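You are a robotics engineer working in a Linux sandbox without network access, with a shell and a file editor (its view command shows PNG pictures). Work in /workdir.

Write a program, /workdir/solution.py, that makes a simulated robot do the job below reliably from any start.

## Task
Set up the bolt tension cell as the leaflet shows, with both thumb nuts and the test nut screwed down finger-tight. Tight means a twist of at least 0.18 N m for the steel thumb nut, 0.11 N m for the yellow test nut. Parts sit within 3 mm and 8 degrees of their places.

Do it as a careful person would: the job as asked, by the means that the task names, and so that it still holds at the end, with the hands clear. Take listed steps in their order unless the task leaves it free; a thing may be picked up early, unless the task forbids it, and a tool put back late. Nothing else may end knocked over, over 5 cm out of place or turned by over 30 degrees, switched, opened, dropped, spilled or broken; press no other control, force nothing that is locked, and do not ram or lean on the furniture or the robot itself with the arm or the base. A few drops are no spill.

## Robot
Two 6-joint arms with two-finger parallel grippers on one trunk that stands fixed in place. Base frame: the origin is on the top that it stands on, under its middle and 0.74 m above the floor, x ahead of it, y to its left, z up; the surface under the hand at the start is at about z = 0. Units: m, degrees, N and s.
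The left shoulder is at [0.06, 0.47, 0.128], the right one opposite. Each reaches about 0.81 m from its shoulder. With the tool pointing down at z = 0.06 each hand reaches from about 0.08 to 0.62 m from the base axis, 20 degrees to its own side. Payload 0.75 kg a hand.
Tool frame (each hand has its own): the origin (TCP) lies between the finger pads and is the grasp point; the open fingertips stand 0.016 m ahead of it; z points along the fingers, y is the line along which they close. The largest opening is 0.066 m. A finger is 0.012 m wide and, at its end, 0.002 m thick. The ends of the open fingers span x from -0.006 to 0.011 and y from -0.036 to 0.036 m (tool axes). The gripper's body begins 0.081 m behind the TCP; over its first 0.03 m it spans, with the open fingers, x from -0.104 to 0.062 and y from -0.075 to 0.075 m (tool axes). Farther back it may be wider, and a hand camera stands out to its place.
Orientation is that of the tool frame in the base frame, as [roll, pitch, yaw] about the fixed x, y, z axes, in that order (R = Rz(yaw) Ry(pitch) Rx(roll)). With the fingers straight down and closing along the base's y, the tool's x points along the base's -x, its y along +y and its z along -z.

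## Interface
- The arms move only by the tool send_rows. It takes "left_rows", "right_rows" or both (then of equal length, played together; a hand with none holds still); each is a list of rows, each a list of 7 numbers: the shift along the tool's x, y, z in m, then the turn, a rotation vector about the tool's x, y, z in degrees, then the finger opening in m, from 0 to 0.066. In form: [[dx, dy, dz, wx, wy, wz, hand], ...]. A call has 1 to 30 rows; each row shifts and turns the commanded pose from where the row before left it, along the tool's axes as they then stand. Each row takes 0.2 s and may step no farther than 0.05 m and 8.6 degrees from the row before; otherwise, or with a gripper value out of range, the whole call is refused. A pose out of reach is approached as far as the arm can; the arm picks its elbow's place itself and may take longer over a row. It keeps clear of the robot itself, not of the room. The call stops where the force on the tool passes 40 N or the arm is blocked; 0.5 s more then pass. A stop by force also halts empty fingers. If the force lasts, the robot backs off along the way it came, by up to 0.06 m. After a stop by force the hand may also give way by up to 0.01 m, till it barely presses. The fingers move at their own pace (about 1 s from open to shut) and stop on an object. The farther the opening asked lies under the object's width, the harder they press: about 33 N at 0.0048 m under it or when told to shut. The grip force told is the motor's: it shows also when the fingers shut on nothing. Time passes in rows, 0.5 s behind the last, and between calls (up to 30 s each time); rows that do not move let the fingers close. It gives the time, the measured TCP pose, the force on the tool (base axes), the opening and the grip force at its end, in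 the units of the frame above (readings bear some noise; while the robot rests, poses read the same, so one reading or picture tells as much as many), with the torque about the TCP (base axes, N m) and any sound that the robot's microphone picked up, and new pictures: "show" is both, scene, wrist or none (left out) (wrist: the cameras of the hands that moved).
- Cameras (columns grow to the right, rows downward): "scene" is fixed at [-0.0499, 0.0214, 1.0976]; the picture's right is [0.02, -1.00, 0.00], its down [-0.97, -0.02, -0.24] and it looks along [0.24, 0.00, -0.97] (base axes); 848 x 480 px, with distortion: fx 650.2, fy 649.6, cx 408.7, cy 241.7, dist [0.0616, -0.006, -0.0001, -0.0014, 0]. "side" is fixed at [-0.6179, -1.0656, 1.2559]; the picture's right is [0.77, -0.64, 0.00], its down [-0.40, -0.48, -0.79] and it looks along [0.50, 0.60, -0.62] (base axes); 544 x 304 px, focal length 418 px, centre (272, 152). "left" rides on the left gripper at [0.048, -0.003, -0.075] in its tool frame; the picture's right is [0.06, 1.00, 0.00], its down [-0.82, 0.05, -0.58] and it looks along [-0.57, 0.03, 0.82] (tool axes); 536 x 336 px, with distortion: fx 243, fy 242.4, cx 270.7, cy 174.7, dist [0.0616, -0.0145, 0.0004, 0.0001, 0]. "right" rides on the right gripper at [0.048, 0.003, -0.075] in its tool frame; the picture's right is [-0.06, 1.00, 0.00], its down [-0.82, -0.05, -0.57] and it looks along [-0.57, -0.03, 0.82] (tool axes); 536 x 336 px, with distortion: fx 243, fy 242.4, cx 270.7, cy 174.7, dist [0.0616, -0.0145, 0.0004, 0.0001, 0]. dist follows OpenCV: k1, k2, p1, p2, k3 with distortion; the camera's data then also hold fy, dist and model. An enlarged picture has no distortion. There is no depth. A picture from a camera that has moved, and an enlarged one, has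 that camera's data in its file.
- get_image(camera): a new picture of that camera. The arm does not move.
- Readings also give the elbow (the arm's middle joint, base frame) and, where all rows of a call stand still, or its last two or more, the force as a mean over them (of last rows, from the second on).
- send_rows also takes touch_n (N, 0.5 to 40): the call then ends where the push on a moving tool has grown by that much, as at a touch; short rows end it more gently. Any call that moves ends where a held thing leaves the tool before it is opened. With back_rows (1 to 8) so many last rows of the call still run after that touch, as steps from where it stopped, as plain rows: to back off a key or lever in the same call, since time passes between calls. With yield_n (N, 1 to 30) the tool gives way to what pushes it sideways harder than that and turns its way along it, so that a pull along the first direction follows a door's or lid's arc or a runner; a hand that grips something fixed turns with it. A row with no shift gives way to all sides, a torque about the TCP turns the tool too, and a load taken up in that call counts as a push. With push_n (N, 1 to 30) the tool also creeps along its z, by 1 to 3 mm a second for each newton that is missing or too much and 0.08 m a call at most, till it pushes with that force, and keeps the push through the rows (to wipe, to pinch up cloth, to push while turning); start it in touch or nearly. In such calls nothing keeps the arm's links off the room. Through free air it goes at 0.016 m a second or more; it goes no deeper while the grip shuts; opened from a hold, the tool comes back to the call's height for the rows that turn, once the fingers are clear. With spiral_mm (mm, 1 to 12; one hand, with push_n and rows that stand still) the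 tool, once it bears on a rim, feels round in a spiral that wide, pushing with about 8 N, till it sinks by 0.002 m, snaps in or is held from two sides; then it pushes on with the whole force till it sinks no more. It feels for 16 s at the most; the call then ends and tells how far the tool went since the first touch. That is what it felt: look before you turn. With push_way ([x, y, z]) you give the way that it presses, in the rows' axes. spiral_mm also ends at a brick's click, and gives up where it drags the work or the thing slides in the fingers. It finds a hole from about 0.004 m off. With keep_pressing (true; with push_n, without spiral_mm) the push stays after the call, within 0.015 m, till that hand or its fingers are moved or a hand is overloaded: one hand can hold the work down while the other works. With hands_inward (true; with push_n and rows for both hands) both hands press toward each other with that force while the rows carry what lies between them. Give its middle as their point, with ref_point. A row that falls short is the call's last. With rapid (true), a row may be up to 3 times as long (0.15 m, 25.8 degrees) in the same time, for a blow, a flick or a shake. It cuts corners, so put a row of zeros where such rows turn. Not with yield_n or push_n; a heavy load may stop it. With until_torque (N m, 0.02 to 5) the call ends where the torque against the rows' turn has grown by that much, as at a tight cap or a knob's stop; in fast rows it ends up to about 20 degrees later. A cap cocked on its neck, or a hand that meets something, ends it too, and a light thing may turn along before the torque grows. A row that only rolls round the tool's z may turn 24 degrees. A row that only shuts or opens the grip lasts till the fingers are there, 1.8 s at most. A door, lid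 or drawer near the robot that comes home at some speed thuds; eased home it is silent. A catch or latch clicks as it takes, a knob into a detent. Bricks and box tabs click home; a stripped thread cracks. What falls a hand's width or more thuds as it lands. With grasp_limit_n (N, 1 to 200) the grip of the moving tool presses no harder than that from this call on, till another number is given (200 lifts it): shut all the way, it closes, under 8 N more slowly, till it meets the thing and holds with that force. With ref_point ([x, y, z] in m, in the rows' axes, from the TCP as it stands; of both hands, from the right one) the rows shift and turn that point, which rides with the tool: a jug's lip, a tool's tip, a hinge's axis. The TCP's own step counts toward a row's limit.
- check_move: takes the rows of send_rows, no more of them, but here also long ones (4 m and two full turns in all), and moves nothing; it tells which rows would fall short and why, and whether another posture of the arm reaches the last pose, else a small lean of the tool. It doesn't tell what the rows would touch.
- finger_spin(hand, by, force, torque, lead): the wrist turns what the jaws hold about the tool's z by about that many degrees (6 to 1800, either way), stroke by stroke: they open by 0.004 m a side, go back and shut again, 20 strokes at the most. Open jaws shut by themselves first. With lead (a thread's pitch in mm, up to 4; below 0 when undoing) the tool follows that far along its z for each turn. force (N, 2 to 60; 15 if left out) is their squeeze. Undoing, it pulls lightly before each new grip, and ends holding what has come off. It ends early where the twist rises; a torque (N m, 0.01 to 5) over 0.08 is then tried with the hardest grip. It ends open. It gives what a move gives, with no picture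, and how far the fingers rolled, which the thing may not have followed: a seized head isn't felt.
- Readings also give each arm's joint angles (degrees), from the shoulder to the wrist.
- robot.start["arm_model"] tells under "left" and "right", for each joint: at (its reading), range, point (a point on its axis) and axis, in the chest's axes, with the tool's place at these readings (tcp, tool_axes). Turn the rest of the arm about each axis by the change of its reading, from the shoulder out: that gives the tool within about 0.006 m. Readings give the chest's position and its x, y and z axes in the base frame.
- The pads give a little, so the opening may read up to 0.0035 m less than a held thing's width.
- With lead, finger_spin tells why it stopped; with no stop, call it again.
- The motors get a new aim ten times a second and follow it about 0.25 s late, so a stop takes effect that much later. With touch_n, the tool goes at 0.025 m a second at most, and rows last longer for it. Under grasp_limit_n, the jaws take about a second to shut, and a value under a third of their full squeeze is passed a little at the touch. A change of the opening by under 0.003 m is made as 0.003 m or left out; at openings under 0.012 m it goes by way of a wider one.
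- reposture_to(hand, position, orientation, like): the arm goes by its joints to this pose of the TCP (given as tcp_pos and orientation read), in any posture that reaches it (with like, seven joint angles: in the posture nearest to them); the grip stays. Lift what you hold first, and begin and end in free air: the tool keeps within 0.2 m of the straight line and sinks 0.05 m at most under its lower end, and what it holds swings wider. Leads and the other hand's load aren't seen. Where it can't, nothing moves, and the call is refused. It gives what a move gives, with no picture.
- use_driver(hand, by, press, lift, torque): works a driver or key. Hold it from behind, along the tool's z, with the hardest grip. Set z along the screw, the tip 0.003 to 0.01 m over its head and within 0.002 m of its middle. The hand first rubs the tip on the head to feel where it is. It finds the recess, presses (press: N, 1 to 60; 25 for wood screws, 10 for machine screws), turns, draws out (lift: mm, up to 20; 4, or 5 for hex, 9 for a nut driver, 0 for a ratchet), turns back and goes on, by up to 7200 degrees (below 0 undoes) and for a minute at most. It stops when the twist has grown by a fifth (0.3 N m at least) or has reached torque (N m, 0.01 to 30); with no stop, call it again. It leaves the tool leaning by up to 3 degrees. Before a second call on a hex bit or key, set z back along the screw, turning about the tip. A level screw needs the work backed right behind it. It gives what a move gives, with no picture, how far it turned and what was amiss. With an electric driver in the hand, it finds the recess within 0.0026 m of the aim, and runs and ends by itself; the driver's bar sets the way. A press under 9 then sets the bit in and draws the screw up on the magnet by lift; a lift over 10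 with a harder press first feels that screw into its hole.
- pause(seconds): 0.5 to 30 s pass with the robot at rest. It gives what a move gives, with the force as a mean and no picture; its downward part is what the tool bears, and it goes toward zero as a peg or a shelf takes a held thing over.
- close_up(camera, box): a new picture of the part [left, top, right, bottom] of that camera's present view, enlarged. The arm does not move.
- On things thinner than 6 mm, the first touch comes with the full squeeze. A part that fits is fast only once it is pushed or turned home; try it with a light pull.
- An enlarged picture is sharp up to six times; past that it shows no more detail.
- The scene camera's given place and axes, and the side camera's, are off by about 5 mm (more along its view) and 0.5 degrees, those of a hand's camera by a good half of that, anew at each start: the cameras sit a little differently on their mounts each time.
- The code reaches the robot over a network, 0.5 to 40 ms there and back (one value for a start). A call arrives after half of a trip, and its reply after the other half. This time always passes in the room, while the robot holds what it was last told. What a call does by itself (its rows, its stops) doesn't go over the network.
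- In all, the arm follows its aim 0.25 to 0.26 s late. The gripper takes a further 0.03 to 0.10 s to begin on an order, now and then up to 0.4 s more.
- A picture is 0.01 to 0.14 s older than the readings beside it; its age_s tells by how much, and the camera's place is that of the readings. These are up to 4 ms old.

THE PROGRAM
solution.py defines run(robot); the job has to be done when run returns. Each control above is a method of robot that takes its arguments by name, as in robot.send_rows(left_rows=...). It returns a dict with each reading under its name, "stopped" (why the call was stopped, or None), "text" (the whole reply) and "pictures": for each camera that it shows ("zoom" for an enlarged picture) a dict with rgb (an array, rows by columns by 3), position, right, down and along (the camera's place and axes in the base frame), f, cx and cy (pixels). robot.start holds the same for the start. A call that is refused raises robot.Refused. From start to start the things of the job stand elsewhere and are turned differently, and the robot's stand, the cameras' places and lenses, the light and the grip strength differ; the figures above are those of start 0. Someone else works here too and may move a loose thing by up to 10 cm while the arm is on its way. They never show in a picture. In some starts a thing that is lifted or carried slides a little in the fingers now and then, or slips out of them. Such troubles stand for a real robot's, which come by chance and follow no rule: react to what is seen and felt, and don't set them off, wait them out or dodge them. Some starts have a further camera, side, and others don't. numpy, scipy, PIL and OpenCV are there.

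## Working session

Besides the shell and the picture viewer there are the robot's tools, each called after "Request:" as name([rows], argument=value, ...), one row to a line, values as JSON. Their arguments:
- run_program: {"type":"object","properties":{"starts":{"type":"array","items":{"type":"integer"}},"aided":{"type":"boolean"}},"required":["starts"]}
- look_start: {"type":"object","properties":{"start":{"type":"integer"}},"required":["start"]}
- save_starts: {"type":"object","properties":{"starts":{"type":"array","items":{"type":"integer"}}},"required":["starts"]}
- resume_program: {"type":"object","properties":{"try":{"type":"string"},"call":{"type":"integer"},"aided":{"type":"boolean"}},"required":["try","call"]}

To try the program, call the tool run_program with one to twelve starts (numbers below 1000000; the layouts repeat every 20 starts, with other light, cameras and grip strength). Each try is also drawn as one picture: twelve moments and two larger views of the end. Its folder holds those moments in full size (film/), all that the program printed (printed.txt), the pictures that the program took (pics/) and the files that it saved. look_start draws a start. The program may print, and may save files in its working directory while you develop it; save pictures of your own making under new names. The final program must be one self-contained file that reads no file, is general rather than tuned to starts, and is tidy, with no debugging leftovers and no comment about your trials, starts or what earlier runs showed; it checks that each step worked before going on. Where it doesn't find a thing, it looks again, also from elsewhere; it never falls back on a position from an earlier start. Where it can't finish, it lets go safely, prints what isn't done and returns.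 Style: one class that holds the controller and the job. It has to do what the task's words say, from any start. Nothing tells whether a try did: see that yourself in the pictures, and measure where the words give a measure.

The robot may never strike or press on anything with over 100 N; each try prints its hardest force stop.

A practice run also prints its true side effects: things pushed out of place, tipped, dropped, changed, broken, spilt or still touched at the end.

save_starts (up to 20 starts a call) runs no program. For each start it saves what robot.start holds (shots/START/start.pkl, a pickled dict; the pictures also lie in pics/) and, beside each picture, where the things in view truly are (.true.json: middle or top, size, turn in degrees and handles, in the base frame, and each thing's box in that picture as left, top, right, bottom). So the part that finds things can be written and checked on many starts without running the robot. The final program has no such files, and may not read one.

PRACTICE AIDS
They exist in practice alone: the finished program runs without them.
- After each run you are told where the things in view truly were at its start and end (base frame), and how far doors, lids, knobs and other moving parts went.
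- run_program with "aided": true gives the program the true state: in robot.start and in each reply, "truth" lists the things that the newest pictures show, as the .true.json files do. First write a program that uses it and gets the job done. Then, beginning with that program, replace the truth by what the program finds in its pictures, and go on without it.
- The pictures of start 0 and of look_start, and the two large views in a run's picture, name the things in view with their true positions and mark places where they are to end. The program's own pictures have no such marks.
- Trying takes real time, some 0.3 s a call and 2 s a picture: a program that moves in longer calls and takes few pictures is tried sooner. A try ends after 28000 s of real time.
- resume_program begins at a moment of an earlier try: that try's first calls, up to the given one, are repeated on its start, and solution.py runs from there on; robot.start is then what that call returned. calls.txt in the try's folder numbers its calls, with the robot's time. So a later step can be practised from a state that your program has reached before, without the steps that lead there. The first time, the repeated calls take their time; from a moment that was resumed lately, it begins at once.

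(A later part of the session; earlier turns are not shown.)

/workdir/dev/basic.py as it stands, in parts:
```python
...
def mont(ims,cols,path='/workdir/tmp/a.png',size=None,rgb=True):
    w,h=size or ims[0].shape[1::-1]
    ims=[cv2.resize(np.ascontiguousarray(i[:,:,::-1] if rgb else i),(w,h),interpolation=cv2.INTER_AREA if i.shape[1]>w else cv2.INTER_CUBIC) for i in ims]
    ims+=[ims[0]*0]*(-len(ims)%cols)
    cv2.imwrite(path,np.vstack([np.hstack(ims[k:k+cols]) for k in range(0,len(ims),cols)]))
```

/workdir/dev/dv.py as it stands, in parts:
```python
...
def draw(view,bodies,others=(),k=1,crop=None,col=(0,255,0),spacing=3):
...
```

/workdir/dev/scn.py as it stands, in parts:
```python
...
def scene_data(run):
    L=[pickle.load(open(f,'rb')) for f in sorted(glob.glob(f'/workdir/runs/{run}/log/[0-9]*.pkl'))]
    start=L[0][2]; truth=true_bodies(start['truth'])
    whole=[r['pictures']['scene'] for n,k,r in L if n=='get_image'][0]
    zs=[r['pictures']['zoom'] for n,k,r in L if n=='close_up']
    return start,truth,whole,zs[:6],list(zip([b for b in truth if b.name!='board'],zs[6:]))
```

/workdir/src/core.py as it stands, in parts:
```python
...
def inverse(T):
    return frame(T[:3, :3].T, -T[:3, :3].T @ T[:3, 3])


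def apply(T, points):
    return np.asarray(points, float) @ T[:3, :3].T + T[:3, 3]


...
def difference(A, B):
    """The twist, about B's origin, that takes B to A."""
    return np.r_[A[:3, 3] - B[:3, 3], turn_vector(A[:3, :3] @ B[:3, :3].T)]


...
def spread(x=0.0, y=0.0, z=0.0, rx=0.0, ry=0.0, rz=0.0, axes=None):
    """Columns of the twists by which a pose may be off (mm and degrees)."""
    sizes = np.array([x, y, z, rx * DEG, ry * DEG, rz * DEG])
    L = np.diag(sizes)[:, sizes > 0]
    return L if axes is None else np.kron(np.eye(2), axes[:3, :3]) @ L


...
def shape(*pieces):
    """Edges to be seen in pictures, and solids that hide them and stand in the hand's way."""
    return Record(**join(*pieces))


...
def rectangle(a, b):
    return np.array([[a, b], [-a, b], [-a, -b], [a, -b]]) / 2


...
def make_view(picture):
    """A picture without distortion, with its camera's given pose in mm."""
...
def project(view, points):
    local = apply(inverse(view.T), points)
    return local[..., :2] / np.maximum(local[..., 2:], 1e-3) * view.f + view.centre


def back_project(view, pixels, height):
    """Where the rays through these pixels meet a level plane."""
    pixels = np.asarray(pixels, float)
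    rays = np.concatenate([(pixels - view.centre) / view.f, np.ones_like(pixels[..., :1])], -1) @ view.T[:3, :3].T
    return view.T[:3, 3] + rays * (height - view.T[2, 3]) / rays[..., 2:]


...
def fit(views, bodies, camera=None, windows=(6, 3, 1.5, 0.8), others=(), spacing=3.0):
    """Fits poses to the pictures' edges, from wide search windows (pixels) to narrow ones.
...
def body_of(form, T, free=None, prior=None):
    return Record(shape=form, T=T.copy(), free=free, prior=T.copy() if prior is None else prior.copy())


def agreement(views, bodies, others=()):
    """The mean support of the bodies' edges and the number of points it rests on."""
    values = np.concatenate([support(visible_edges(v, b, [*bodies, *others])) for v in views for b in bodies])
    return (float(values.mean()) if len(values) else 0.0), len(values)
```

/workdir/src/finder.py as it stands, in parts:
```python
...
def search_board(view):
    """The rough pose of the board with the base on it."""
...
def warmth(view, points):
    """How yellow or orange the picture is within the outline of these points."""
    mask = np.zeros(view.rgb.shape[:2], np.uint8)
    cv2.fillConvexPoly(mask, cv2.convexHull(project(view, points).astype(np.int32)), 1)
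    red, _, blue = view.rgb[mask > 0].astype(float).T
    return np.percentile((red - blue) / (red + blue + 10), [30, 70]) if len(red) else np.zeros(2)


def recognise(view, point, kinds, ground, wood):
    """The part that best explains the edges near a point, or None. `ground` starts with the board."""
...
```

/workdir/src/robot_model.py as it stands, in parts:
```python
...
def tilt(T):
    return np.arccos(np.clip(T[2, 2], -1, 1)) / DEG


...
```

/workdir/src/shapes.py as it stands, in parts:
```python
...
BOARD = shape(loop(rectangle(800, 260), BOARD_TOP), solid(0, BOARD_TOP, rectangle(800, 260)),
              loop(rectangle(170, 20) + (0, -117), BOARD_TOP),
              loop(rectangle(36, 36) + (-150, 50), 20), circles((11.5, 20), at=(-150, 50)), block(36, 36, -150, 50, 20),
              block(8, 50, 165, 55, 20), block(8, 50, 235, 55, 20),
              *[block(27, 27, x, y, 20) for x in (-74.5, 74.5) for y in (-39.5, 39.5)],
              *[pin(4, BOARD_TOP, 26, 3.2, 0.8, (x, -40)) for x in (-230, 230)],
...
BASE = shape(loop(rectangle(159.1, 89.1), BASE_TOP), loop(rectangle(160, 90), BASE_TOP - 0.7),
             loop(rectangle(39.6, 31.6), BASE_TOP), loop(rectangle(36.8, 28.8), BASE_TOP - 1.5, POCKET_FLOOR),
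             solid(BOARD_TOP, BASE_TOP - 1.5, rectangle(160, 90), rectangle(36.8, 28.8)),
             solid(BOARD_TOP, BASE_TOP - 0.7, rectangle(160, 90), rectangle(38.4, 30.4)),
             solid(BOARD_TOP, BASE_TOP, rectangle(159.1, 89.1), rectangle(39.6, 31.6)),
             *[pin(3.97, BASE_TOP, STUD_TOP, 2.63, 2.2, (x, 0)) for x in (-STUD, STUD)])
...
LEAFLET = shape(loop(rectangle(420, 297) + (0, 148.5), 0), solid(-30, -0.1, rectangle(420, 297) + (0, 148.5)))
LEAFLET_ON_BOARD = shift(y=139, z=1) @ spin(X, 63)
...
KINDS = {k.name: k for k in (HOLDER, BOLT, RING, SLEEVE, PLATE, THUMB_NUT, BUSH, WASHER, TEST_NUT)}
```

```bash
cd /workdir && cat src/finder.py dev/exp1.py dev/exp4.py dev/harness.py dev/scn.py
```

```text
from core import *
from shapes import *
from robot_model import *

# ------------------------------------------------------------------ finding things in pictures


def crop_box(whole, focus, across):
    """The part of a view that shows about `across` mm, top to bottom, around a point."""
    half = whole.size / 2 * np.clip(across * whole.f / np.linalg.norm(focus - whole.T[:3, 3]) / whole.size[1], 1 / 6, 1)
    middle = np.clip(project(whole, focus), half, whole.size - half)
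    return np.r_[middle - half, middle + half].tolist()


def blank(view, rgb, f, centre, T):
    return Record(rgb=rgb, f=f, centre=centre, size=np.array(rgb.shape[1::-1]), T=T, shadow=None, only=None, cache={})


def from_above(view):
    """The table as if seen from far above, 2 mm to a pixel, with the point that each pixel shows."""
    eye = frame(np.array([[0, -1.0, 0], [-1, 0, 0], [0, 0, -1]]), (300, 0, 1e5))
    top = blank(view, np.zeros((320, 680, 3)), 5e4, np.array([340.0, 160]), eye)
    top.points = back_project(top, np.dstack(np.meshgrid(*map(np.arange, top.size))), BOARD_TOP)
    pixels = project(view, top.points)
    top.rgb = lookup(view.rgb, pixels)
    top.seen = ((pixels > 0) & (pixels < view.size)).all(2)
    return top


def reduced(view, scale):
    rgb = cv2.resize(view.rgb, None, fx=scale, fy=scale, interpolation=cv2.INTER_AREA)
    return blank(view, rgb, view.f * scale, (view.centre + 0.5) * scale - 0.5, view.T)


def search_board(view):
    """The rough pose of the board with the base on it."""
    top, trials = from_above(view), []
    for yaw in np.arange(-120, -59, 1.0):
        T = shift(300) @ spin(Z, yaw)
        edges = [visible_edges(top, body_of(form, T)) for form in (BOARD, BASE)]
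        score, (u, v) = best_shifts(top, np.vstack([e.pixels for e in edges]), np.vstack([e.normals for e in edges]), 120, 2.0)[0]
        trials.append((score, yaw, shift(-2 * v, -2 * u) @ T))
    return max(trials)[2]


def blobs(view, board, cover):
    """Points where something small stands out from its surroundings, the likeliest first."""
    top = from_above(view)
    tone = np.clip(smoothed(top, 0.7), 0, 255).astype(np.uint8)
    odd = np.linalg.norm(tone.astype(np.float32) - cv2.medianBlur(tone, 41), axis=2) * top.seen
    odd = cv2.GaussianBlur(np.minimum(odd, 70), (0, 0), 2.5) - 0.5 * cv2.GaussianBlur(np.minimum(odd, 70), (0, 0), 12)
    rows, columns = np.nonzero((odd == cv2.dilate(odd, np.ones((13, 13)))) & (odd > 5) & top.seen)
    points = top.points[rows, columns]
    rank = odd[rows, columns] / (1 + np.maximum(gap(board, points) - 40, 0) / 25)
    for body in cover:
        rank[hidden(body, points + 25 * Z, view.T[:3, 3])] *= 0.15
    return points[np.argsort(-rank)]


def resting_height(kind, T, ground):
    """How high a part's middle is when it is lowered in this pose till it touches something."""
    points = apply(T, kind.hull)
    floor = np.zeros(len(points))
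    for body in ground:
        local = apply(inverse(body.T), points)
        for z0, z1, outer, holes in body.shape.solids:
            over = (outside(outer, local) < -1.5) & np.all([outside(h, local) > 1.5 for h in holes], 0)
            floor[over] = np.maximum(floor[over], (points[:, 2] + (z1 - local[:, 2]) * body.T[2, 2])[over])
    return T[2, 3] + (floor - points[:, 2]).max()


def at_rest(kind, T, eye, ground):
    """The pose moved along the line of sight to where it rests."""
    T, height = T.copy(), 0
    for _ in range(3):
        T[:3, 3] += (T[:3, 3] - eye) * (height - T[2, 3]) / (T[2, 3] - eye[2])
        height = max(height, resting_height(kind, T, ground))
    T[2, 3] = height
    return T


def ways_to_lie(kind, board, point):
    """Orientations that a part may have here: on any of its faces, or tipped over the board's edge."""
    ways = [spin(Z, yaw) @ face for face, yaws in kind.faces for yaw in yaws]
    local = apply(inverse(board.T), point)
    for axis, beyond in ((-X * np.sign(local[1]), abs(local[1]) - 130), (Y * np.sign(local[0]), abs(local[0]) - 400)):
        if -10 < beyond < kind.radius + 10:
            ways += [spin(board.T[:3, :3] @ axis, lean) @ spin(Z, yaw) for lean in (15, 30) for yaw in kind.faces[0][1]]
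    return ways


def mute(view, bodies, sigma):
    """Takes the edges of known things out of a view's edge field."""
    mask = np.zeros(view.rgb.shape[:2], np.uint8)
    for body in bodies:
        column, row = np.rint(visible_edges(view, body, bodies, 1.0).pixels).astype(int).T
        mask[row, column] = 1
    edge_field(view, sigma)[cv2.dilate(mask, np.ones((5, 5))) > 0] = 0


def warmth(view, points):
    """How yellow or orange the picture is within the outline of these points."""
    mask = np.zeros(view.rgb.shape[:2], np.uint8)
    cv2.fillConvexPoly(mask, cv2.convexHull(project(view, points).astype(np.int32)), 1)
    red, _, blue = view.rgb[mask > 0].astype(float).T
    return np.percentile((red - blue) / (red + blue + 10), [30, 70]) if len(red) else np.zeros(2)


def recognise(view, point, kinds, ground, wood):
    """The part that best explains the edges near a point, or None. `ground` starts with the board."""
    eye = view.T[:3, 3]
    sharpness = view.f / np.linalg.norm(point - eye)
    coarse = reduced(view, min(1.5 / sharpness, 1))
    mute(coarse, ground, 1.0)
    mute(view, ground, 1.0)
    near = [b for b in ground if gap(b, point + 10 * Z) < 120]
    guesses = []
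    for kind in kinds:
        found = []
        for way in ways_to_lie(kind, ground[0], point):
            body = body_of(kind.shape, frame(way[:3, :3], point + (eye - point) * 12 / eye[2]))
            edges = visible_edges(coarse, body)
            if len(edges.pixels) > 12:
                score, move = best_shifts(coarse, edges.pixels, edges.normals, 1.5 * (8 + kind.radius), 1.0)[0]
                body.T[:3, 3] = back_project(coarse, project(coarse, body.T[:3, 3]) + move, body.T[2, 3])
                found.append(((score - 0.15) * len(edges.pixels) ** 0.5, len(found), kind, body.T))
        guesses += sorted(found, reverse=True)[:3]
    best = None
    for _, _, kind, T in sorted(guesses, key=lambda g: -g[0])[:10]:
        part = body_of(kind.shape, at_rest(kind, T, eye, near), spread(2, 2, 0, 6, 6, 8))
        low, high = warmth(view, apply(part.T, kind.hull)) - wood
        if high < 0.03 if kind.warm else low > -0.08:
            continue
        fit([view], [part], None, sharpness * np.array([1.3, 0.8, 0.45, 0.3]), near)
        part.kind, part.T = kind, at_rest(kind, levelled(kind, part.T), eye, near)
        values = support(visible_edges(view, part, near))
        part.match = values.mean() if len(values) > 20 else 0
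        part.score = (part.match - 0.25) * (len(values) / sharpness) ** 0.5
        if best is None or part.score > best.score:
            best = part
    return best


def levelled(kind, T):
    """The pose set flat on the face that it nearly rests on, if there is one."""
    up = T[2, :3]
    ups = [face[2, :3] for face, _ in kind.faces]
    options = [turn(Z * a * DEG) @ u for u in ups for a in range(0, 360, kind.step)]
    if kind.step <= 15:
        options = [np.r_[unit(up[:2] + 1e-9) * np.hypot(*u[:2]), u[2]] for u in ups]
    if kind.flips:
        options += [-u for u in options]
    flat = max(options, key=lambda u: u @ up)
    return T @ frame(turn(np.cross(flat, up))) if flat @ up > np.cos(6 * DEG) else T
from harness import *
def steps_of(j):
    P=lambda n,k=0: sorted([p for p in j.parts if p.name==n],key=lambda p:-p.T[1,3])[k]
    holder,bolt,ring,plate,bush,washer,nut=[P(n) for n in('holder','bolt','ring','plate','bush','washer','test nut')]
    sl=[P('sleeve',0),P('sleeve',1)]; tn=[P('thumb nut',0),P('thumb nut',1)]
    Bs=j.base.T
    def onbolt(z): 
        T=bolt.T; p=T[:3,3]+T[:3,2]*(z-T[2,3])/T[2,2]; return frame(Bs[:3,:3],p)
    btop=107.6
    return [(holder,lambda:Bs@shift(z=34+12),lambda:Bs@shift(z=24+12),None),
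           (bolt,lambda:holder.T@shift(z=12+33.8),lambda:holder.T@shift(z=4+33.8),holder),
           (ring,lambda:onbolt(btop+11.1),lambda:onbolt(48+11.1),bolt),
           (sl[0],lambda:Bs@shift(-55,0,88.8+18.6),lambda:Bs@shift(-55,0,34+18.6),None),
           (sl[1],lambda:Bs@shift(55,0,88.8+18.6),lambda:Bs@shift(55,0,34+18.6),None),
           (plate,lambda:Bs@shift(z=88.8+5),lambda:Bs@shift(z=71.2+5),None),
           (tn[0],lambda:Bs@shift(-55,0,88.8+7.55),lambda:Bs@shift(-55,0,81.2+7.55),None),
           (tn[1],lambda:Bs@shift(55,0,88.8+7.55),lambda:Bs@shift(55,0,81.2+7.55),None),
           (bush,lambda:onbolt(btop+12.1),lambda:onbolt(70.2+12.1),bolt),
           (washer,lambda:onbolt(btop+2),lambda:onbolt(94.4+2),bolt),
           (nut,lambda:onbolt(btop+5.4),lambda:onbolt(98.5+5.4),bolt)]
def main(robot):
    j=Dev(robot); j.seed()
    for a in j.arms.values(): j.anchor(a)
    for a in j.arms.values(): j.calibrate(a)
    for part,entry,seat,guide in steps_of(j):
        j.checkpoint(part.name)
        isnut='nut' in part.name
        turns=[spin(Z,a) for a in range(0,360,part.kind.step)]
        goals=[seat()@t for t in turns]
        pl=j.plan(part,goals,j.grasps(part,(0,) if isnut else (0,-10,-20,10,20)),max(entry()[2,3]-seat()[2,3]+25,40))
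        t=inverse(seat())@pl.goal
        j.say('plan',part.name,pl.arm.side,round(pl.cost,2),joints_for(pl.arm.side,part.T@pl.grasp.T)/DEG,joints_for(pl.arm.side,pl.goal@pl.grasp.T)/DEG,pl.grasp.cost)
        arm=pl.arm
        j.pick(arm,part,pl.grasp)
        if isnut:
            j.line_up(arm,lambda:entry()@t,guide)
            j.checkpoint('lined up')
            return
        j.insert(arm,lambda:entry()@t,lambda:seat()@t,guide)
        j.release(arm)
    j.checkpoint('end')
from harness import *
import exp1
def txt(r): return ' | '.join(l for l in r['text'].splitlines() if not any(k in l for k in('right_','chest','elbow','Pictures','picture')))[:700]
def main(robot):
    st=pickle.load(open('/workdir/runs/012_start3/log/0000.pkl','rb'))[2]
    now=robot.start; robot.start=st
    j=Dev(robot); j.restore('/workdir/runs/012_start3/log/state_0262.pkl')
    arm=j.arms['left']; arm.reading=None
    st0=pickle.load(open('/workdir/runs/012_start3/log/0260.pkl','rb'))[2]
    j.note(st0 if 'time' in st0 else now)
    for a in j.arms.values(): a.lag=np.zeros((2,6))
    entry=j.base.T@shift(-55,0,88.8+7.55)
    def where(tag,r=None):
        j.say(tag,difference(j.held_pose(arm),entry)[:3],'q',arm.q/DEG,'F',robot.last['left_contact_force'],robot.last['left_moment'],'w',arm.width)
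        if r: j.say(txt(r))
    def roll(deg,step,press,**opt):
        n=int(np.ceil(abs(deg)/step)); rows=[]
        base=j.lead(arm,arm.q,np.array([0,1,0,0,0,0])*(press>0))
        j.send(arm,[raised(base,-press)])
        rows=[[0,0,0,0,0,round(deg/n,2),arm.opening/1000]]*n
        r=j.note(robot.send_rows(left_rows=rows,**opt))
        arm.command=arm.reading if 'commanded pose is now' in r['text'] else arm.command@spin(Z,n*round(deg/n,2))
        return r
    roll(-160-arm.q[5]/DEG,24,0); where('back')
    j.look(arm,None,entry[:3,3],60); where('looked')
    hover=frame(j.held_pose(arm)[:3,:3],entry[:3,3]); hover[:3,:3]=turn(np.cross(hover[:3,2],Z))@hover[:3,:3]
    j.creep(arm,j.swung(arm,hover@inverse(arm.grip),3.5),apply(arm.grip,[0,0,-7.5]),.6,4,3)
    j.dip(arm,j.held_pose(arm)[2,3]-entry[2,3]+4); where('dipped')
    for k in range(10):
        r=roll(160-arm.q[5]/DEG,12,3 if k<2 else 1,until_torque=0.15); where('turned',r if r['stopped'] else None)
        if r['stopped']: break
        j.send(arm,[j.lead(arm,arm.q,0)]); j.set_fingers(arm,38); where('opened')
        roll(-160-arm.q[5]/DEG,24,0); where('back')
        j.set_fingers(arm,0); where('closed')
    for k in range(8):
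        r=j.note(robot.send_rows(left_rows=[[0,0,0,0,0,1.5,0]]+[[0,0,0,0,0,0,0]]*2)); where('more',r if k==0 else None)
    arm.command=arm.command@spin(Z,12)
    j.send(arm,[j.lead(arm,arm.q,0)]); j.set_fingers(arm,38); where('opened')
    j.release(arm)
import sys,pickle,os,time,traceback,glob
from dv import *
import job
from job import *
K=np.array([1,1,1,57.3,57.3,57.3])
class Logger:
    """robot proxy that stores each reply"""
    def __init__(s,robot):
        s.r=robot; s.start=robot.start; s.Refused=robot.Refused; s.n=0; os.makedirs('log',exist_ok=True); s.truth={}
        pickle.dump(('start',{},robot.start),open('log/0000.pkl','wb')); s.last=robot.start
    def __getattr__(s,name):
        def call(**k):
            r=getattr(s.r,name)(**k); s.n+=1
            if 'time' in r: s.last=r
            pickle.dump((name,k,r),open(f'log/{s.n:04d}.pkl','wb'))
            return r
        return call
class End(BaseException): pass
class Replay:
    class Refused(Exception): pass
    def __init__(s,run,stop=10**9):
        s.d=f'/workdir/runs/{run}/log'; s.n=0; s.start=s.load()[2]; s.stop=stop; s.last=s.start
    def load(s):
        p=f'{s.d}/{s.n:04d}.pkl'
        if not os.path.exists(p): raise End('no more')
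        return pickle.load(open(p,'rb'))
    def __getattr__(s,name):
        def call(**k):
            s.n+=1
            if s.n>s.stop: raise End('stop')
            nm,kk,r=s.load()
            if nm!=name: raise End(f'diverged at {s.n}: {name} vs {nm}')
            if 'time' in r: s.last=r
            return r
        return call
class Dev(TensionCellJob):
    dump=True
    def say(s,*w): print(f'[{s.robot.n}]',*w,flush=True,file=sys.stdout if isinstance(s.robot,Replay) else open('say.txt','a'))
    def seed(s):
        bs=true_bodies(s.robot.start['truth'])
        for b in bs:
            if b.name=='board': s.board=b
            elif b.name=='base': s.base=b
            else:
                b.kind=KINDS[b.name]; b.free=spread(1.5,1.5,.2,.3,.3,2); s.parts.append(b)
        s.furniture=[s.board,s.base,body_of(TABLE,np.eye(4)),body_of(LEAFLET,s.board.T@LEAFLET_ON_BOARD)]
    def look(s,arm,subject=None,focus=None,across=70):
        vs=super().look(arm,subject,focus,across)
        if s.dump:
            rec=dict(side=arm.side,tool=s.true_pose(arm),mount=arm.mount,reading=arm.reading,held=arm.held and arm.held.name,grip=arm.grip,subject=subject and subject.name,
                     parts=[(p.name,p.T,p is arm.held) for p in s.parts],base=s.base.T,board=s.board.T,views=[{k:v for k,v in vars(v).items() if k!='cache'} for v in vs])
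            pickle.dump(rec,open(f'log/look_{s.robot.n:04d}.pkl','wb'))
        return vs
    def checkpoint(s,tag):
        st={k:v for k,v in vars(s).items() if k!='robot'}
        pickle.dump(st,open(f'log/state_{s.robot.n:04d}.pkl','wb')); s.say('== checkpoint',tag,'t',s.robot.last.get('time'),'cpu %.0f'%time.process_time())
    def restore(s,path):
        vars(s).update(pickle.load(open(path,'rb')))
        for p in s.parts: p.kind=KINDS[p.name]; p.shape=p.kind.shape
        s.base.shape=BASE; s.board.shape=BOARD
        s.note(s.robot.start)
def looks(run):
    for f in sorted(glob.glob(f'/workdir/runs/{run}/log/look_*.pkl')): yield int(f[-8:-4]),f
def load_look(f):
    r=pickle.load(open(f,'rb')); vs=[Record(**v,cache={}) for v in r['views']]
    bs=[]
    for n,T,h in [('board',r['board'],False),('base',r['base'],False)]+r['parts']:
        if T is None: continue
        b=body_of(SHAPES[n],T); b.name=n; b.held=h; bs.append(b)
    return r,vs,bs
from harness import *
def scene_data(run):
    L=[pickle.load(open(f,'rb')) for f in sorted(glob.glob(f'/workdir/runs/{run}/log/[0-9]*.pkl'))]
    start=L[0][2]; truth=true_bodies(start['truth'])
    whole=[r['pictures']['scene'] for n,k,r in L if n=='get_image'][0]
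    zs=[r['pictures']['zoom'] for n,k,r in L if n=='close_up']
    return start,truth,whole,zs[:6],list(zip([b for b in truth if b.name!='board'],zs[6:]))
```

```bash
cd /workdir && cat dev/dv.py dev/exp5.py dev/show.py tmp/t4.py py && ls tmp | head -50 && nproc && free -g
```

```text
from core import *
from shapes import *
from robot_model import *
import basic as B, pickle
SHAPES={**{k:v.shape for k,v in KINDS.items()},'board':BOARD,'base':BASE}
from basic import mont
np.set_printoptions(precision=2,suppress=True,linewidth=200)
NAMES={'bolt head holder':'holder','yellow test bolt':'bolt','load cell ring':'ring','cell spacer sleeve':'sleeve','bearing plate':'plate','brass bolt bush':'bush','hardened washer':'washer','steel thumb nut':'thumb nut','yellow test nut':'test nut','tension cell base':'base','tension cell work board':'board'}
def true_bodies(tr):
    out=[]
    for t in tr:
        if t['name'] not in NAMES: continue
        n=NAMES[t['name']]; p=np.array(t['centre'])*1000
        if n in('base','board'): p[2]=0
        elif not t['tilt'] and p[2]>14: p[2]={'bolt':45.75,'sleeve':30.5,'thumb nut':19.5,'test nut':17.4}.get(n,p[2])
        b=body_of(SHAPES[n],frame(turn(Z*t['yaw']*DEG),p)); b.name=n; out.append(b)
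    return out
def draw(view,bodies,others=(),k=1,crop=None,col=(0,255,0),spacing=3):
    im=view.rgb; o=np.zeros(2)
    if crop is not None:
        c,r=crop; o=np.rint(np.array(c)-r).astype(int)
        im=cv2.warpAffine(im,np.float32([[1,0,-o[0]],[0,1,-o[1]]]),(int(2*r),int(2*r)))
    im=cv2.resize(im,None,fx=k,fy=k,interpolation=cv2.INTER_CUBIC)
    for b in bodies:
        e=visible_edges(view,b,[*bodies,*others],spacing)
        for p,s in zip(e.pixels,support(e)):
            q=np.rint((p-o+0.5)*k-0.5).astype(int)
            if 0<=q[0]<im.shape[1] and 0<=q[1]<im.shape[0]: im[q[1],q[0]]=col if s>0.3 else (255,0,0)
    return im
from harness import *
def main(robot):
    j=Dev(robot)
    for a in j.arms.values(): j.anchor(a)
    for a in j.arms.values(): j.park(a)
    whole=make_view(robot.get_image(camera='scene')['pictures']['scene'])
    truth=true_bodies(robot.start['truth'])
    def zoom(p,k):
        half=whole.size/2/k; m=np.clip(project(whole,p),half,whole.size-half)
        robot.close_up(camera='scene',box=np.r_[m-half,m+half].tolist())
    yb=[b for b in truth if b.name=='board'][0].T[1,3]
    for dy in(330,0,-330):
        for x in(200,400): zoom([x,yb+dy,12],3)
    for b in truth:
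        if b.name!='board': zoom(b.T[:3,3],6)
from harness import *
import sys
# show.py run n[,n..] [raw] [cols]
run=sys.argv[1]; ims=[]
for tok in sys.argv[2].split(','):
    n,_,k=tok.partition(':')
    r,vs,bs=load_look(f'runs/{run}/log/look_{int(n):04d}.pkl')
    for v in (vs if not k else [vs[int(k)]]): ims.append(v.rgb if 'raw' in sys.argv else draw(v,bs))
mont(ims,3)
from scn import *
from finder import *
ims=[]
for st in(20,24,26,28,29,30,33,35,38,39):
    start,truth,whole,tiles,zs=scene_data(f'016_start{st}')
    t0=time.time()
    v=make_view(whole); T=search_board(v)
    board=body_of(BOARD,T,spread(8,8,0,0,0,1.5)); base=body_of(BASE,T)
    fit([v],[board],None,(4,2.5))
    cam=body_of(None,v.T,spread(5,5,8,.5,.5,.5)); given=v.T.copy()
    board=body_of(shape(vars(BOARD),vars(BASE)),board.T,spread(30,30,0,0,0,3))
    fit([v],[board],cam,(3,1.8,1.1,.8))
    leaf=body_of(LEAFLET,board.T@LEAFLET_ON_BOARD,spread(8,20,0,0,0,1.5)); fit([v],[leaf],None,(10,6,3,1.5))
    tb=[b for b in truth if b.name=='board'][0]
    P=blobs(v,board,[leaf])
    fix=board.T@inverse(tb.T)
    ranks=[]
    for b in truth:
        if b.name in('board','base'): continue
        p=back_project(v,project(v,apply(fix,b.T[:3,3])),12); d=np.linalg.norm(P-p,axis=1)
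        k=np.nonzero(d<KINDS[b.name].radius+5)[0]
        ranks.append(int(k[0]) if len(k) else -1)
    print(st,difference(board.T,tb.T)*K,round(agreement([v],[board])[0],2),'leaf',difference(leaf.T,leaf.prior)[:2],round(agreement([v],[leaf])[0],2),ranks,len(P),round(time.time()-t0,1))
    if st in(20,29,35,38):
        im=draw(v,[board,leaf])
        for k,p in enumerate(P[:40]): cv2.putText(im,str(k),tuple(project(v,p).astype(int)),0,.35,(255,0,255))
        ims.append(im)
mont(ims,2)
#!/bin/bash
rm -f /workdir/tmp/a.png
cd /workdir; PYTHONPATH=/workdir/dev:/workdir/src:$PYTHONPATH OMP_NUM_THREADS=1 OPENBLAS_NUM_THREADS=1 exec python3 "$@"
a.png
a.py
cal_006_start12.pkl
cal_006_start17.pkl
cal_006_start23.pkl
cal_006_start3.pkl
d1.txt
d2.txt
dimfit.py
fing.pkl
jd_011_start17.pkl
jd_011_start3.pkl
jd_012_start17.pkl
jd_012_start3.pkl
lagfit.py
lay.py
leaf.png
o1
o2
rect.py
sc0.png
sc12.png
sc16.png
sc4.png
sc8.png
t.py
t1.py
t2.py
t3.py
t4.py
t5.py
top.txt
2
               total        used        free      shared  buff/cache   available
Mem:               3           0           3           0           0           3
Swap:              0           0           0
```

```bash
cd /workdir && sed -i 's/^LEAFLET = .*/LEAFLET = shape(loop(rectangle(420, 305) + (0, 152.5), 0), solid(-30, -0.1, rectangle(420, 305) + (0, 152.5)))/; s/^LEAFLET_ON_BOARD = .*/LEAFLET_ON_BOARD = shift(y=139, z=1) @ spin(X, 59)/' src/shapes.py && cat > tmp/t6.py <<'E'
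from scn import *
from finder import *
import sys
def setup(whole):
    v=make_view(whole); T=search_board(v)
    board=body_of(BOARD,T,spread(8,8,0,0,0,1.5))
    fit([v],[board],None,(4,2.5))
    cam=body_of(None,v.T,spread(5,5,8,.5,.5,.5))
    both=body_of(shape(vars(BOARD),vars(BASE)),board.T,spread(30,30,0,0,0,3))
    fit([v],[both],cam,(3,1.8,1.1,.8))
    return v,body_of(BOARD,both.T),body_of(BASE,both.T)
if __name__=='__main__':
  ims=[]
  for st in map(int,sys.argv[1:]):
    start,truth,whole,tiles,zs=scene_data(f'016_start{st}')
    v,board,base=setup(whole)
    leaf=body_of(LEAFLET,board.T@LEAFLET_ON_BOARD,spread(8,20,0,2,0,1.5,board.T)); fit([v],[leaf],None,(10,6,3,1.5))
    print(st,'leaf',difference(leaf.T,leaf.prior)*K,agreement([v],[leaf]))
    tb=[b for b in truth if b.name=='board'][0]; fix=board.T@inverse(tb.T)
    wood=np.mean(warmth(v,apply(board.T,np.c_[rectangle(700,200),[12]*4])))
    for b,z in zs:
        if b.name=='base': continue
        t0=time.time()
        zv=make_view(z); zv.T=v.T
        p=back_project(v,project(v,apply(fix,b.T[:3,3])),12)+[4,-3,0]
        r=recognise(zv,p,list(KINDS.values()),[board,base],wood)
        if r is None: print('  ',b.name,'NONE'); ims.append(draw(zv,[],crop=(project(zv,p),80),k=1)); continue
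        print('  ',b.name.ljust(10),'OK ' if r.kind.name==b.name else '!!!',r.kind.name.ljust(10),'match %.2f score %.2f tilt %3.0f'%(r.match,r.score,tilt(r.T)),(r.T[:3,3]-apply(fix,b.T[:3,3])),warmth(zv,apply(r.T,r.kind.hull))-wood,'%.1fs'%(time.time()-t0))
        ims.append(draw(zv,[r],crop=(project(zv,p),80),k=1))
  mont(ims,11)
E
./py tmp/t6.py 20 28 29 35 39
```

```text
20 leaf [-5.63 -0.76  0.    0.01  0.61  0.5 ] (0.7244077753665589, 198)
   holder     OK  holder     match 0.75 score 6.08 tilt  28 [-1.14  0.16 -0.17] [-0.22 -0.19] 3.7s
   bolt       OK  bolt       match 0.79 score 4.79 tilt   0 [-0.26  0.06  0.05] [0.18 0.3 ] 2.4s
   ring       OK  ring       match 0.85 score 9.64 tilt   0 [-0.24 -0.17  0.1 ] [-0.1   0.31] 2.3s
   sleeve     OK  sleeve     match 0.89 score 5.41 tilt   0 [-0.44  0.2   0.1 ] [-0.17  0.16] 2.1s
   sleeve     OK  sleeve     match 0.86 score 5.14 tilt   0 [-0.59 -0.14  0.1 ] [-0.2   0.12] 2.2s
   plate      OK  plate      match 0.85 score 11.57 tilt   0 [-0.7  -0.05  0.  ] [-0.19 -0.18] 2.3s
   bush       OK  bush       match 0.72 score 4.58 tilt   0 [-0.33  0.07  0.1 ] [0.42 0.55] 2.1s
   washer     OK  washer     match 0.89 score 6.51 tilt   0 [-0.89  0.18  0.05] [-0.21 -0.03] 2.3s
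   thumb nut  OK  thumb nut  match 0.76 score 5.02 tilt   0 [-0.32  0.58  0.05] [-0.2  -0.05] 2.3s
   thumb nut  OK  thumb nut  match 0.82 score 5.61 tilt   0 [-0.65  0.4   0.05] [-0.21 -0.2 ] 2.2s
   test nut   OK  test nut   match 0.85 score 5.06 tilt   0 [-0.68 -0.34  0.  ] [0.06 0.33] 2.3s
28 leaf [  4.5  -20.25  -0.    -0.01  -1.59  -0.54] (0.7939894398121743, 285)
   holder     OK  holder     match 0.89 score 7.98 tilt   0 [-0.06  0.14  0.  ] [-0.21 -0.16] 2.3s
   bolt       OK  bolt       match 0.78 score 4.92 tilt   0 [0.12 0.11 0.05] [0.19 0.34] 4.0s
   ring       OK  ring       match 0.78 score 8.48 tilt   0 [-0.06  0.69  0.1 ] [-0.13  0.42] 3.9s
   sleeve     OK  sleeve     match 0.67 score 3.85 tilt  90 [-0.49  0.3  -0.06] [-0.26 -0.2 ] 3.8s
   sleeve     OK  sleeve     match 0.94 score 5.89 tilt   0 [-0.22 -0.17  0.1 ] [-0.19  0.16] 2.3s
   plate      OK  plate      match 0.89 score 12.67 tilt   0 [-0.15 -0.15  0.  ] [-0.18 -0.17] 2.3s
   bush       OK  bush       match 0.81 score 5.52 tilt   0 [0.06 0.3  0.1 ] [0.4  0.54] 2.2s
   washer     OK  washer     match 0.91 score 6.75 tilt   0 [-1.55  0.45  6.05] [-0.2  -0.02] 2.6s
   thumb nut  OK  thumb nut  match 0.76 score 4.98 tilt   0 [-0.04  0.43  0.05] [-0.2  -0.04] 2.4s
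   thumb nut  OK  thumb nut  match 0.79 score 5.24 tilt   0 [ 0.02 -0.22  0.05] [-0.2  -0.18] 2.4s
   test nut   OK  test nut   match 0.79 score 4.56 tilt   0 [-0.04 -0.3   0.  ] [0.12 0.4 ] 2.4s
29 leaf [-1.11  0.12 -0.    0.01 -0.75 -0.01] (0.914451441553061, 207)
   holder     OK  holder     match 0.83 score 7.08 tilt   0 [-0.18  0.1   0.  ] [-0.2 -0.2] 2.3s
   bolt       OK  bolt       match 0.91 score 5.90 tilt   0 [-0.06  0.09  0.05] [-0.03  0.22] 2.3s
   ring       OK  ring       match 0.83 score 9.34 tilt   0 [-0.09  1.1   0.1 ] [-0.18  0.18] 2.3s
   sleeve     OK  sleeve     match 0.90 score 5.47 tilt   0 [-0.2   0.04  0.1 ] [-0.2   0.14] 2.4s
   sleeve     OK  sleeve     match 0.92 score 5.61 tilt   0 [ 0.1  -0.37  0.1 ] [-0.19  0.17] 2.2s
   plate      OK  plate      match 0.89 score 12.67 tilt   0 [ 0.16 -0.19  0.  ] [-0.17 -0.17] 2.4s
   bush       OK  bush       match 0.90 score 6.15 tilt   0 [-0.07  0.28  0.1 ] [0.23 0.36] 2.3s
   washer     OK  washer     match 0.90 score 6.60 tilt   0 [0.56 0.83 6.05] [-0.19 -0.01] 2.5s
   thumb nut  OK  thumb nut  match 0.83 score 5.57 tilt   0 [-0.06  0.22  0.05] [-0.2  -0.17] 2.3s
   thumb nut  OK  thumb nut  match 0.52 score 2.95 tilt  90 [-0.07  0.35  0.05] [-0.25 -0.2 ] 3.9s
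   test nut   OK  test nut   match 0.87 score 5.17 tilt   0 [ 0.15 -0.45  0.4 ] [-0.07  0.19] 4.1s
35 leaf [-3.39 -0.41  0.    0.01 -0.17  0.27] (0.8238317497074844, 209)
   holder     OK  holder     match 0.74 score 4.88 tilt  90 [-0.6  -0.14  0.  ] [-0.3 -0.2] 3.6s
   bolt       OK  bolt       match 0.83 score 5.10 tilt   0 [-0.26  0.05  0.05] [0.   0.25] 2.3s
   ring       OK  ring       match 0.84 score 9.56 tilt   0 [-0.32  0.12  0.1 ] [-0.09  0.4 ] 2.5s
   sleeve     OK  sleeve     match 0.91 score 5.59 tilt   0 [-0.33  0.12  0.1 ] [-0.19  0.15] 2.3s
   sleeve     OK  sleeve     match 0.81 score 4.72 tilt   0 [-0.39 -0.12  0.1 ] [-0.2   0.15] 2.4s
   plate      OK  plate      match 0.89 score 12.70 tilt   0 [-0.35  0.02  0.  ] [-0.2  -0.18] 2.5s
   bush       OK  bush       match 0.77 score 5.00 tilt   0 [-0.23  0.13  0.1 ] [0.33 0.45] 3.9s
   washer     OK  washer     match 0.90 score 6.66 tilt   0 [0.74 0.02 6.05] [-0.19 -0.04] 2.4s
   thumb nut  OK  thumb nut  match 0.76 score 5.02 tilt   0 [-0.34  0.33  0.05] [-0.2  -0.02] 2.3s
   thumb nut  OK  thumb nut  match 0.77 score 5.05 tilt   0 [-0.46 -0.37  0.05] [-0.2  -0.16] 2.4s
   test nut   !!! plate      match 0.91 score 11.10 tilt   0 [-51.49  40.92   7.6 ] [-0.2  -0.18] 2.8s
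39 leaf [ 1.37 -7.49 -0.    0.   -0.91  0.26] (0.8713530977857967, 215)
   holder     OK  holder     match 0.73 score 5.97 tilt   0 [-0.32  0.01  0.  ] [-0.2 -0.2] 2.2s
   bolt       OK  bolt       match 0.86 score 5.29 tilt   0 [-0.06  0.03  0.05] [0.11 0.32] 2.4s
   ring       OK  ring       match 0.76 score 8.26 tilt   0 [ 0.74 -0.1   0.1 ] [-0.15  0.14] 2.3s
   sleeve     OK  sleeve     match 0.67 score 3.54 tilt   0 [-0.26 -0.11  0.1 ] [-0.2  -0.13] 3.7s
   sleeve     OK  sleeve     match 0.90 score 5.49 tilt   0 [-0.13 -0.03  0.1 ] [-0.19  0.14] 2.3s
   plate      OK  plate      match 0.89 score 12.43 tilt   0 [ 0.28 -0.1   0.  ] [-0.18 -0.17] 2.4s
   bush       OK  bush       match 0.67 score 4.03 tilt  90 [-0.54  0.27 -0.07] [0.27 0.44] 3.4s
   washer     OK  washer     match 0.91 score 6.68 tilt   0 [0.16 1.55 6.05] [-0.21 -0.02] 2.5s
   thumb nut  OK  thumb nut  match 0.85 score 5.94 tilt   0 [-0.48  0.39  0.05] [-0.2  -0.19] 2.3s
   thumb nut  OK  thumb nut  match 0.77 score 4.98 tilt   0 [-0.1   0.32  0.05] [-0.22 -0.09] 2.4s
   test nut   OK  test nut   match 0.77 score 3.93 tilt  90 [ 0.46 -0.56  0.  ] [0.13 0.25] 3.8s
```

View /workdir/tmp/a.png

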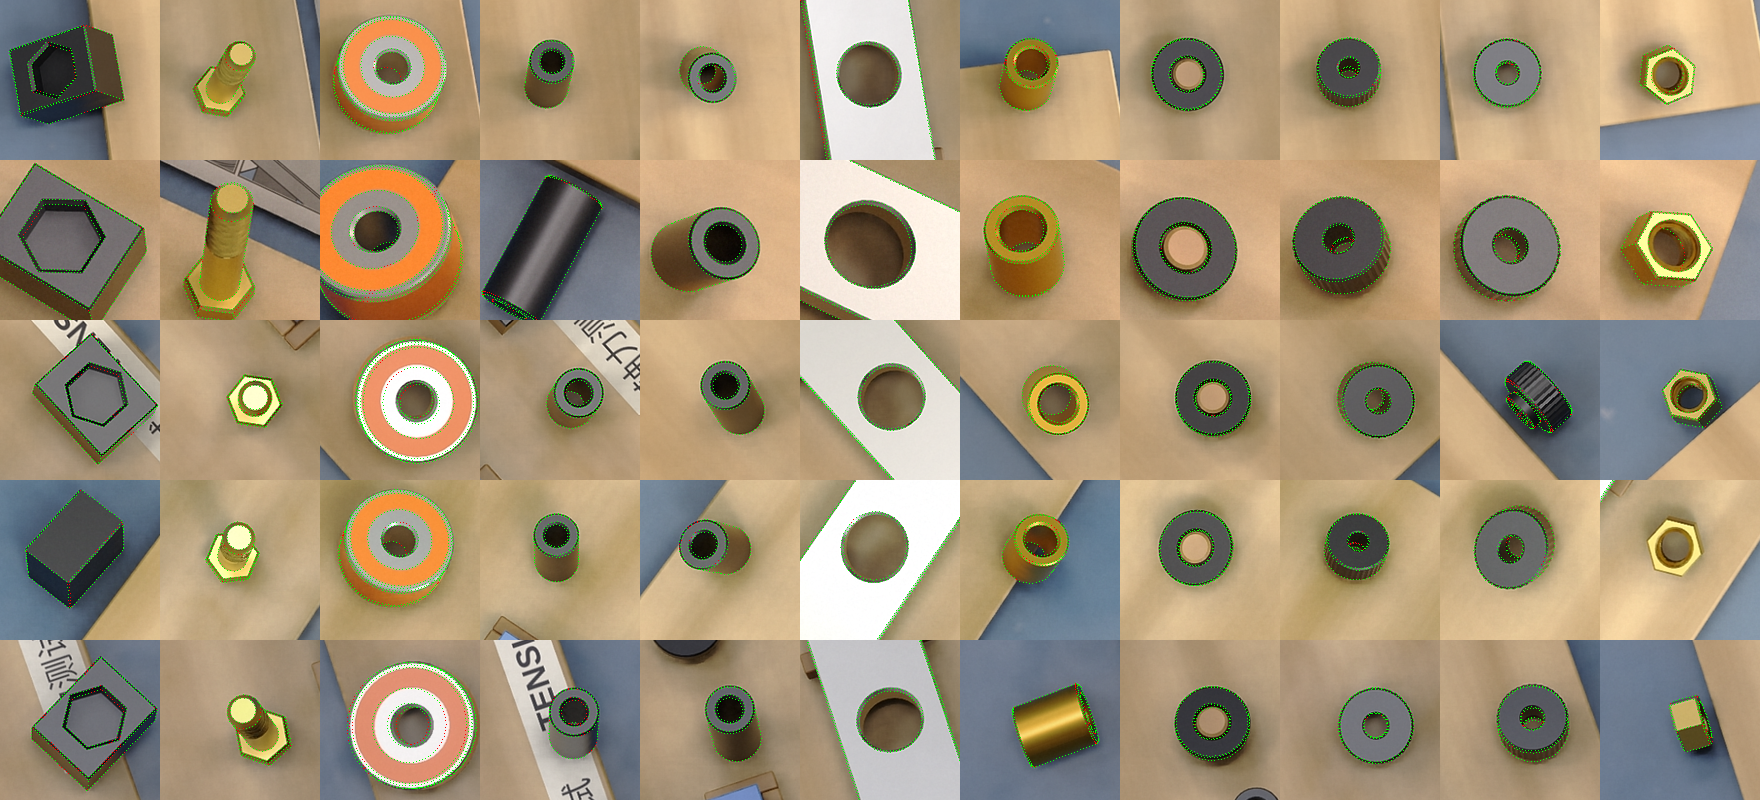

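```bash
cd /workdir && cut -c1-260 runs/015_start3/say.txt | tail -32; grep -h -i "left the tool" -r runs/*/say.txt runs/*/printed.txt | head -3; ls runs | tr '\n' ' '; tail -5 runs/012_start17/say.txt; grep checkpoint runs/012_start3/say.txt
```

```text
[22] back [-1.08  0.53 -5.25] q [ -59.51   33.48   63.27   -3.58   83.72 -159.28] F [-1.8, 3.2, -2.7] [-0.06, -0.03, -0.01] w 37.5
[23] closed [-0.56  0.51 -4.73] q [ -59.5    33.46   63.2    -3.49   83.73 -159.98] F [-2.6, 4.5, -0.7] [-0.1, -0.26, -0.07] w 24.2
[25] turned [-1.31 -0.   -6.25] q [-59.63  33.71  63.06  -3.46  83.85 159.52] F [-2.4, 4.8, 3.8] [0.07, -0.18, 0.05] w 24.400000000000002
[27] opened [-1.11  0.09 -5.95] q [-59.6   33.71  63.01  -3.46  83.91 159.54] F [-0.5, 0.6, -0.8] [-0.06, 0.0, 0.01] w 38.4
[29] back [-1.29 -0.48 -5.57] q [ -59.58   33.68   63.     -3.58   83.81 -159.26] F [-0.2, 0.7, -0.4] [-0.02, -0.07, 0.0] w 38.4
[30] closed [-0.24 -0.39 -5.33] q [ -59.55   33.68   62.95   -3.4    83.74 -159.95] F [0.8, -1.9, -0.1] [0.06, 0.07, -0.03] w 24.400000000000002
[32] turned [-0.66 -0.43 -6.62] q [-59.66  33.75  63.07  -3.3   83.65 159.38] F [-3.2, 5.5, -0.6] [-0.1, -0.24, 0.05] w 24.400000000000002
[34] opened [-0.28 -1.46 -4.33] q [-59.67  33.95  62.29  -3.3   84.24 159.53] F [-2.1, 4.2, -1.4] [-0.09, -0.03, -0.03] w 38.4
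[36] back [-0.75 -1.26 -4.74] q [ -59.68   33.96   62.34   -3.32   84.27 -159.71] F [0.3, 0.0, -1.0] [-0.03, 0.0, 0.03] w 38.4
[37] closed [-0.22 -0.86 -4.61] q [ -59.65   33.9    62.43   -3.23   84.2  -159.89] F [-0.5, 0.0, 0.3] [-0.04, -0.01, 0.01] w 24.400000000000002
[39] turned [-0.45 -0.89 -6.11] q [-59.72  34.    62.53  -3.14  84.1  159.48] F [-2.7, 6.2, 0.4] [-0.17, -0.14, 0.01] w 24.400000000000002
[41] opened [-0.25 -1.   -5.81] q [-59.71  34.04  62.41  -3.14  84.19 159.49] F [-0.9, 2.7, -2.2] [-0.07, -0.01, 0.01] w 38.4
[43] back [-0.52 -1.47 -5.83] q [ -59.7    33.97   62.54   -3.26   83.96 -159.32] F [2.8, -4.1, 1.4] [0.1, 0.05, -0.01] w 38.4
[44] closed [-0.29 -1.25 -5.91] q [ -59.71   33.98   62.53   -3.14   83.98 -159.86] F [2.2, -3.6, -0.3] [0.06, -0.07, -0.07] w 24.400000000000002
[46] turned [ 0.1  -1.06 -7.48] q [-59.76  34.19  62.46  -2.96  84.04 159.23] F [0.4, 1.0, 5.6] [0.13, 0.02, 0.05] w 24.400000000000002
[48] opened [ 0.18 -0.97 -7.5 ] q [-59.71  34.16  62.52  -3.05  83.98 159.39] F [0.9, -1.3, -0.2] [0.04, 0.04, 0.01] w 38.4
[50] back [ 0.04 -0.78 -7.38] q [ -59.73   34.14   62.55   -2.97   84.01 -159.09] F [-0.8, 2.2, -1.6] [-0.11, -0.09, 0.04] w 38.4
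[51] closed [-0.19 -0.89 -7.3 ] q [ -59.71   34.13   62.54   -3.07   84.02 -159.77] F [1.1, -1.6, 0.1] [0.05, 0.11, 0.0] w 24.6
[53] turned [-0.25 -1.18 -7.6 ] q [ -59.74   34.13   62.6    -3.05   83.88 -139.46] F [-1.5, 3.3, 0.0] [-0.14, 0.08, -0.11] w 24.400000000000002
[53] time: 509.5 | left_tcp_pos: [0.3096, 0.0212, 0.1081] | left_orientation: [177.3, -1.5, -99.9] | left_contact_force: [-1.5, 3.3, 0.0] | left_moment: [-0.14, 0.08, -0.11] | left_grip_width: 0.0244 | left_grip_force: 32.9 | left_joint angles: [59.7, 34.2, 0.
[54] more [-0.25 -1.18 -7.6 ] q [ -59.74   34.13   62.6    -3.05   83.88 -139.46] F [0.8, -1.6, 2.7] [0.13, 0.14, 0.15] w 24.400000000000002
[54] time: 510.7 | left_tcp_pos: [0.3096, 0.0212, 0.1081] | left_orientation: [177.3, -1.5, -99.9] | left_contact_force: [0.8, -1.6, 2.7] | left_mean force: [0.85, -1.66, 0.86] | left_moment: [0.13, 0.14, 0.15] | left_grip_width: 0.0244 | left_grip_force: 32.7
[55] more [-0.26 -1.18 -7.61] q [ -59.72   34.12   62.61   -3.1    83.86 -138.23] F [0.5, -0.9, 0.9] [0.02, -0.02, 0.14] w 24.400000000000002
[56] more [-0.26 -1.19 -7.6 ] q [ -59.73   34.07   62.69   -3.08   83.77 -136.64] F [1.4, -3.6, 5.2] [0.15, 0.11, 0.18] w 24.400000000000002
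[57] more [-0.24 -1.29 -7.59] q [ -59.77   34.08   62.68   -3.     83.76 -135.69] F [2.2, -2.6, 5.1] [0.13, 0.1, 0.19] w 24.400000000000002
[58] more [-0.26 -1.28 -7.6 ] q [ -59.74   34.1    62.65   -3.05   83.79 -133.96] F [2.7, -4.0, 5.9] [0.18, 0.04, 0.22] w 24.400000000000002
[59] more [-0.26 -1.29 -7.6 ] q [ -59.75   34.04   62.75   -3.04   83.68 -132.56] F [-0.3, 0.3, 0.2] [-0.13, -0.01, 0.24] w 24.400000000000002
[60] more [-0.24 -1.29 -7.58] q [ -59.78   34.04   62.75   -2.97   83.68 -131.2 ] F [1.7, -4.1, 7.0] [0.14, 0.06, 0.22] w 24.400000000000002
[61] more [-0.26 -1.18 -7.59] q [ -59.75   34.03   62.78   -3.03   83.68 -129.76] F [0.9, -2.4, 2.6] [0.13, 0.12, 0.26] w 24.400000000000002
[63] opened [ 0.77 -2.44 -5.38] q [ -59.72   33.86   62.63   -3.     83.44 -130.54] F [1.5, -1.5, -0.7] [-0.03, -0.01, 0.03] w 38.4
[68]   look left 0.8 1921 [-0.32  0.04  0.22 -0.19 -0.02 -0.02] [0.08 0.07 0.08 0.03 0.04 0.03]
[68]  released thumb nut [-54.71  -0.23  89.11  -0.47  -0.93 -49.76] (0.7412446467018999, 553)
job.Trouble: the right arm stopped: stopped in row 6 (right hand): the held thing left the tool; the commanded pose is now the measured one
002_start2 003_start2 004_start3 005_start12 005_start17 005_start3 006_start12 006_start17 006_start23 006_start3 007_start3 008_start12 008_start3 009_start14 009_start3 010_start3 011_start17 011_start3 012_start17 012_start3 013_start3 014_start3 015_start3 016_start20 016_start24 016_start26 016_start28 016_start29 016_start30 016_start33 016_start35 016_start38 016_start39 [78]   pressed [-0.38  0.24 -0.38  0.1   0.13 -0.01]
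[83]   look left 0.78 2468 [-0.08 -0.06 -0.09  0.   -0.02 -0.01] [0.04 0.04 0.04 0.03 0.03 0.03]
[83]  released holder [   0.04   -0.22   35.89   -0.11    0.2  -179.98] (0.8029989610768065, 919)
[83] == checkpoint bolt t None cpu 23
[83] plan bolt right 0.03 [46.78 28.13 82.45  0.   69.42  6.78] [ 60.22  31.99  70.32  -0.08  77.57 -14.8 ] 0.0
[44] == checkpoint holder t None cpu 15
[74] == checkpoint bolt t None cpu 20
[109] == checkpoint ring t None cpu 27
[145] == checkpoint sleeve t None cpu 34
[180] == checkpoint sleeve t None cpu 40
[214] == checkpoint plate t None cpu 46
[239] == checkpoint thumb nut t None cpu 52
[262] == checkpoint lined up t None cpu 56
```

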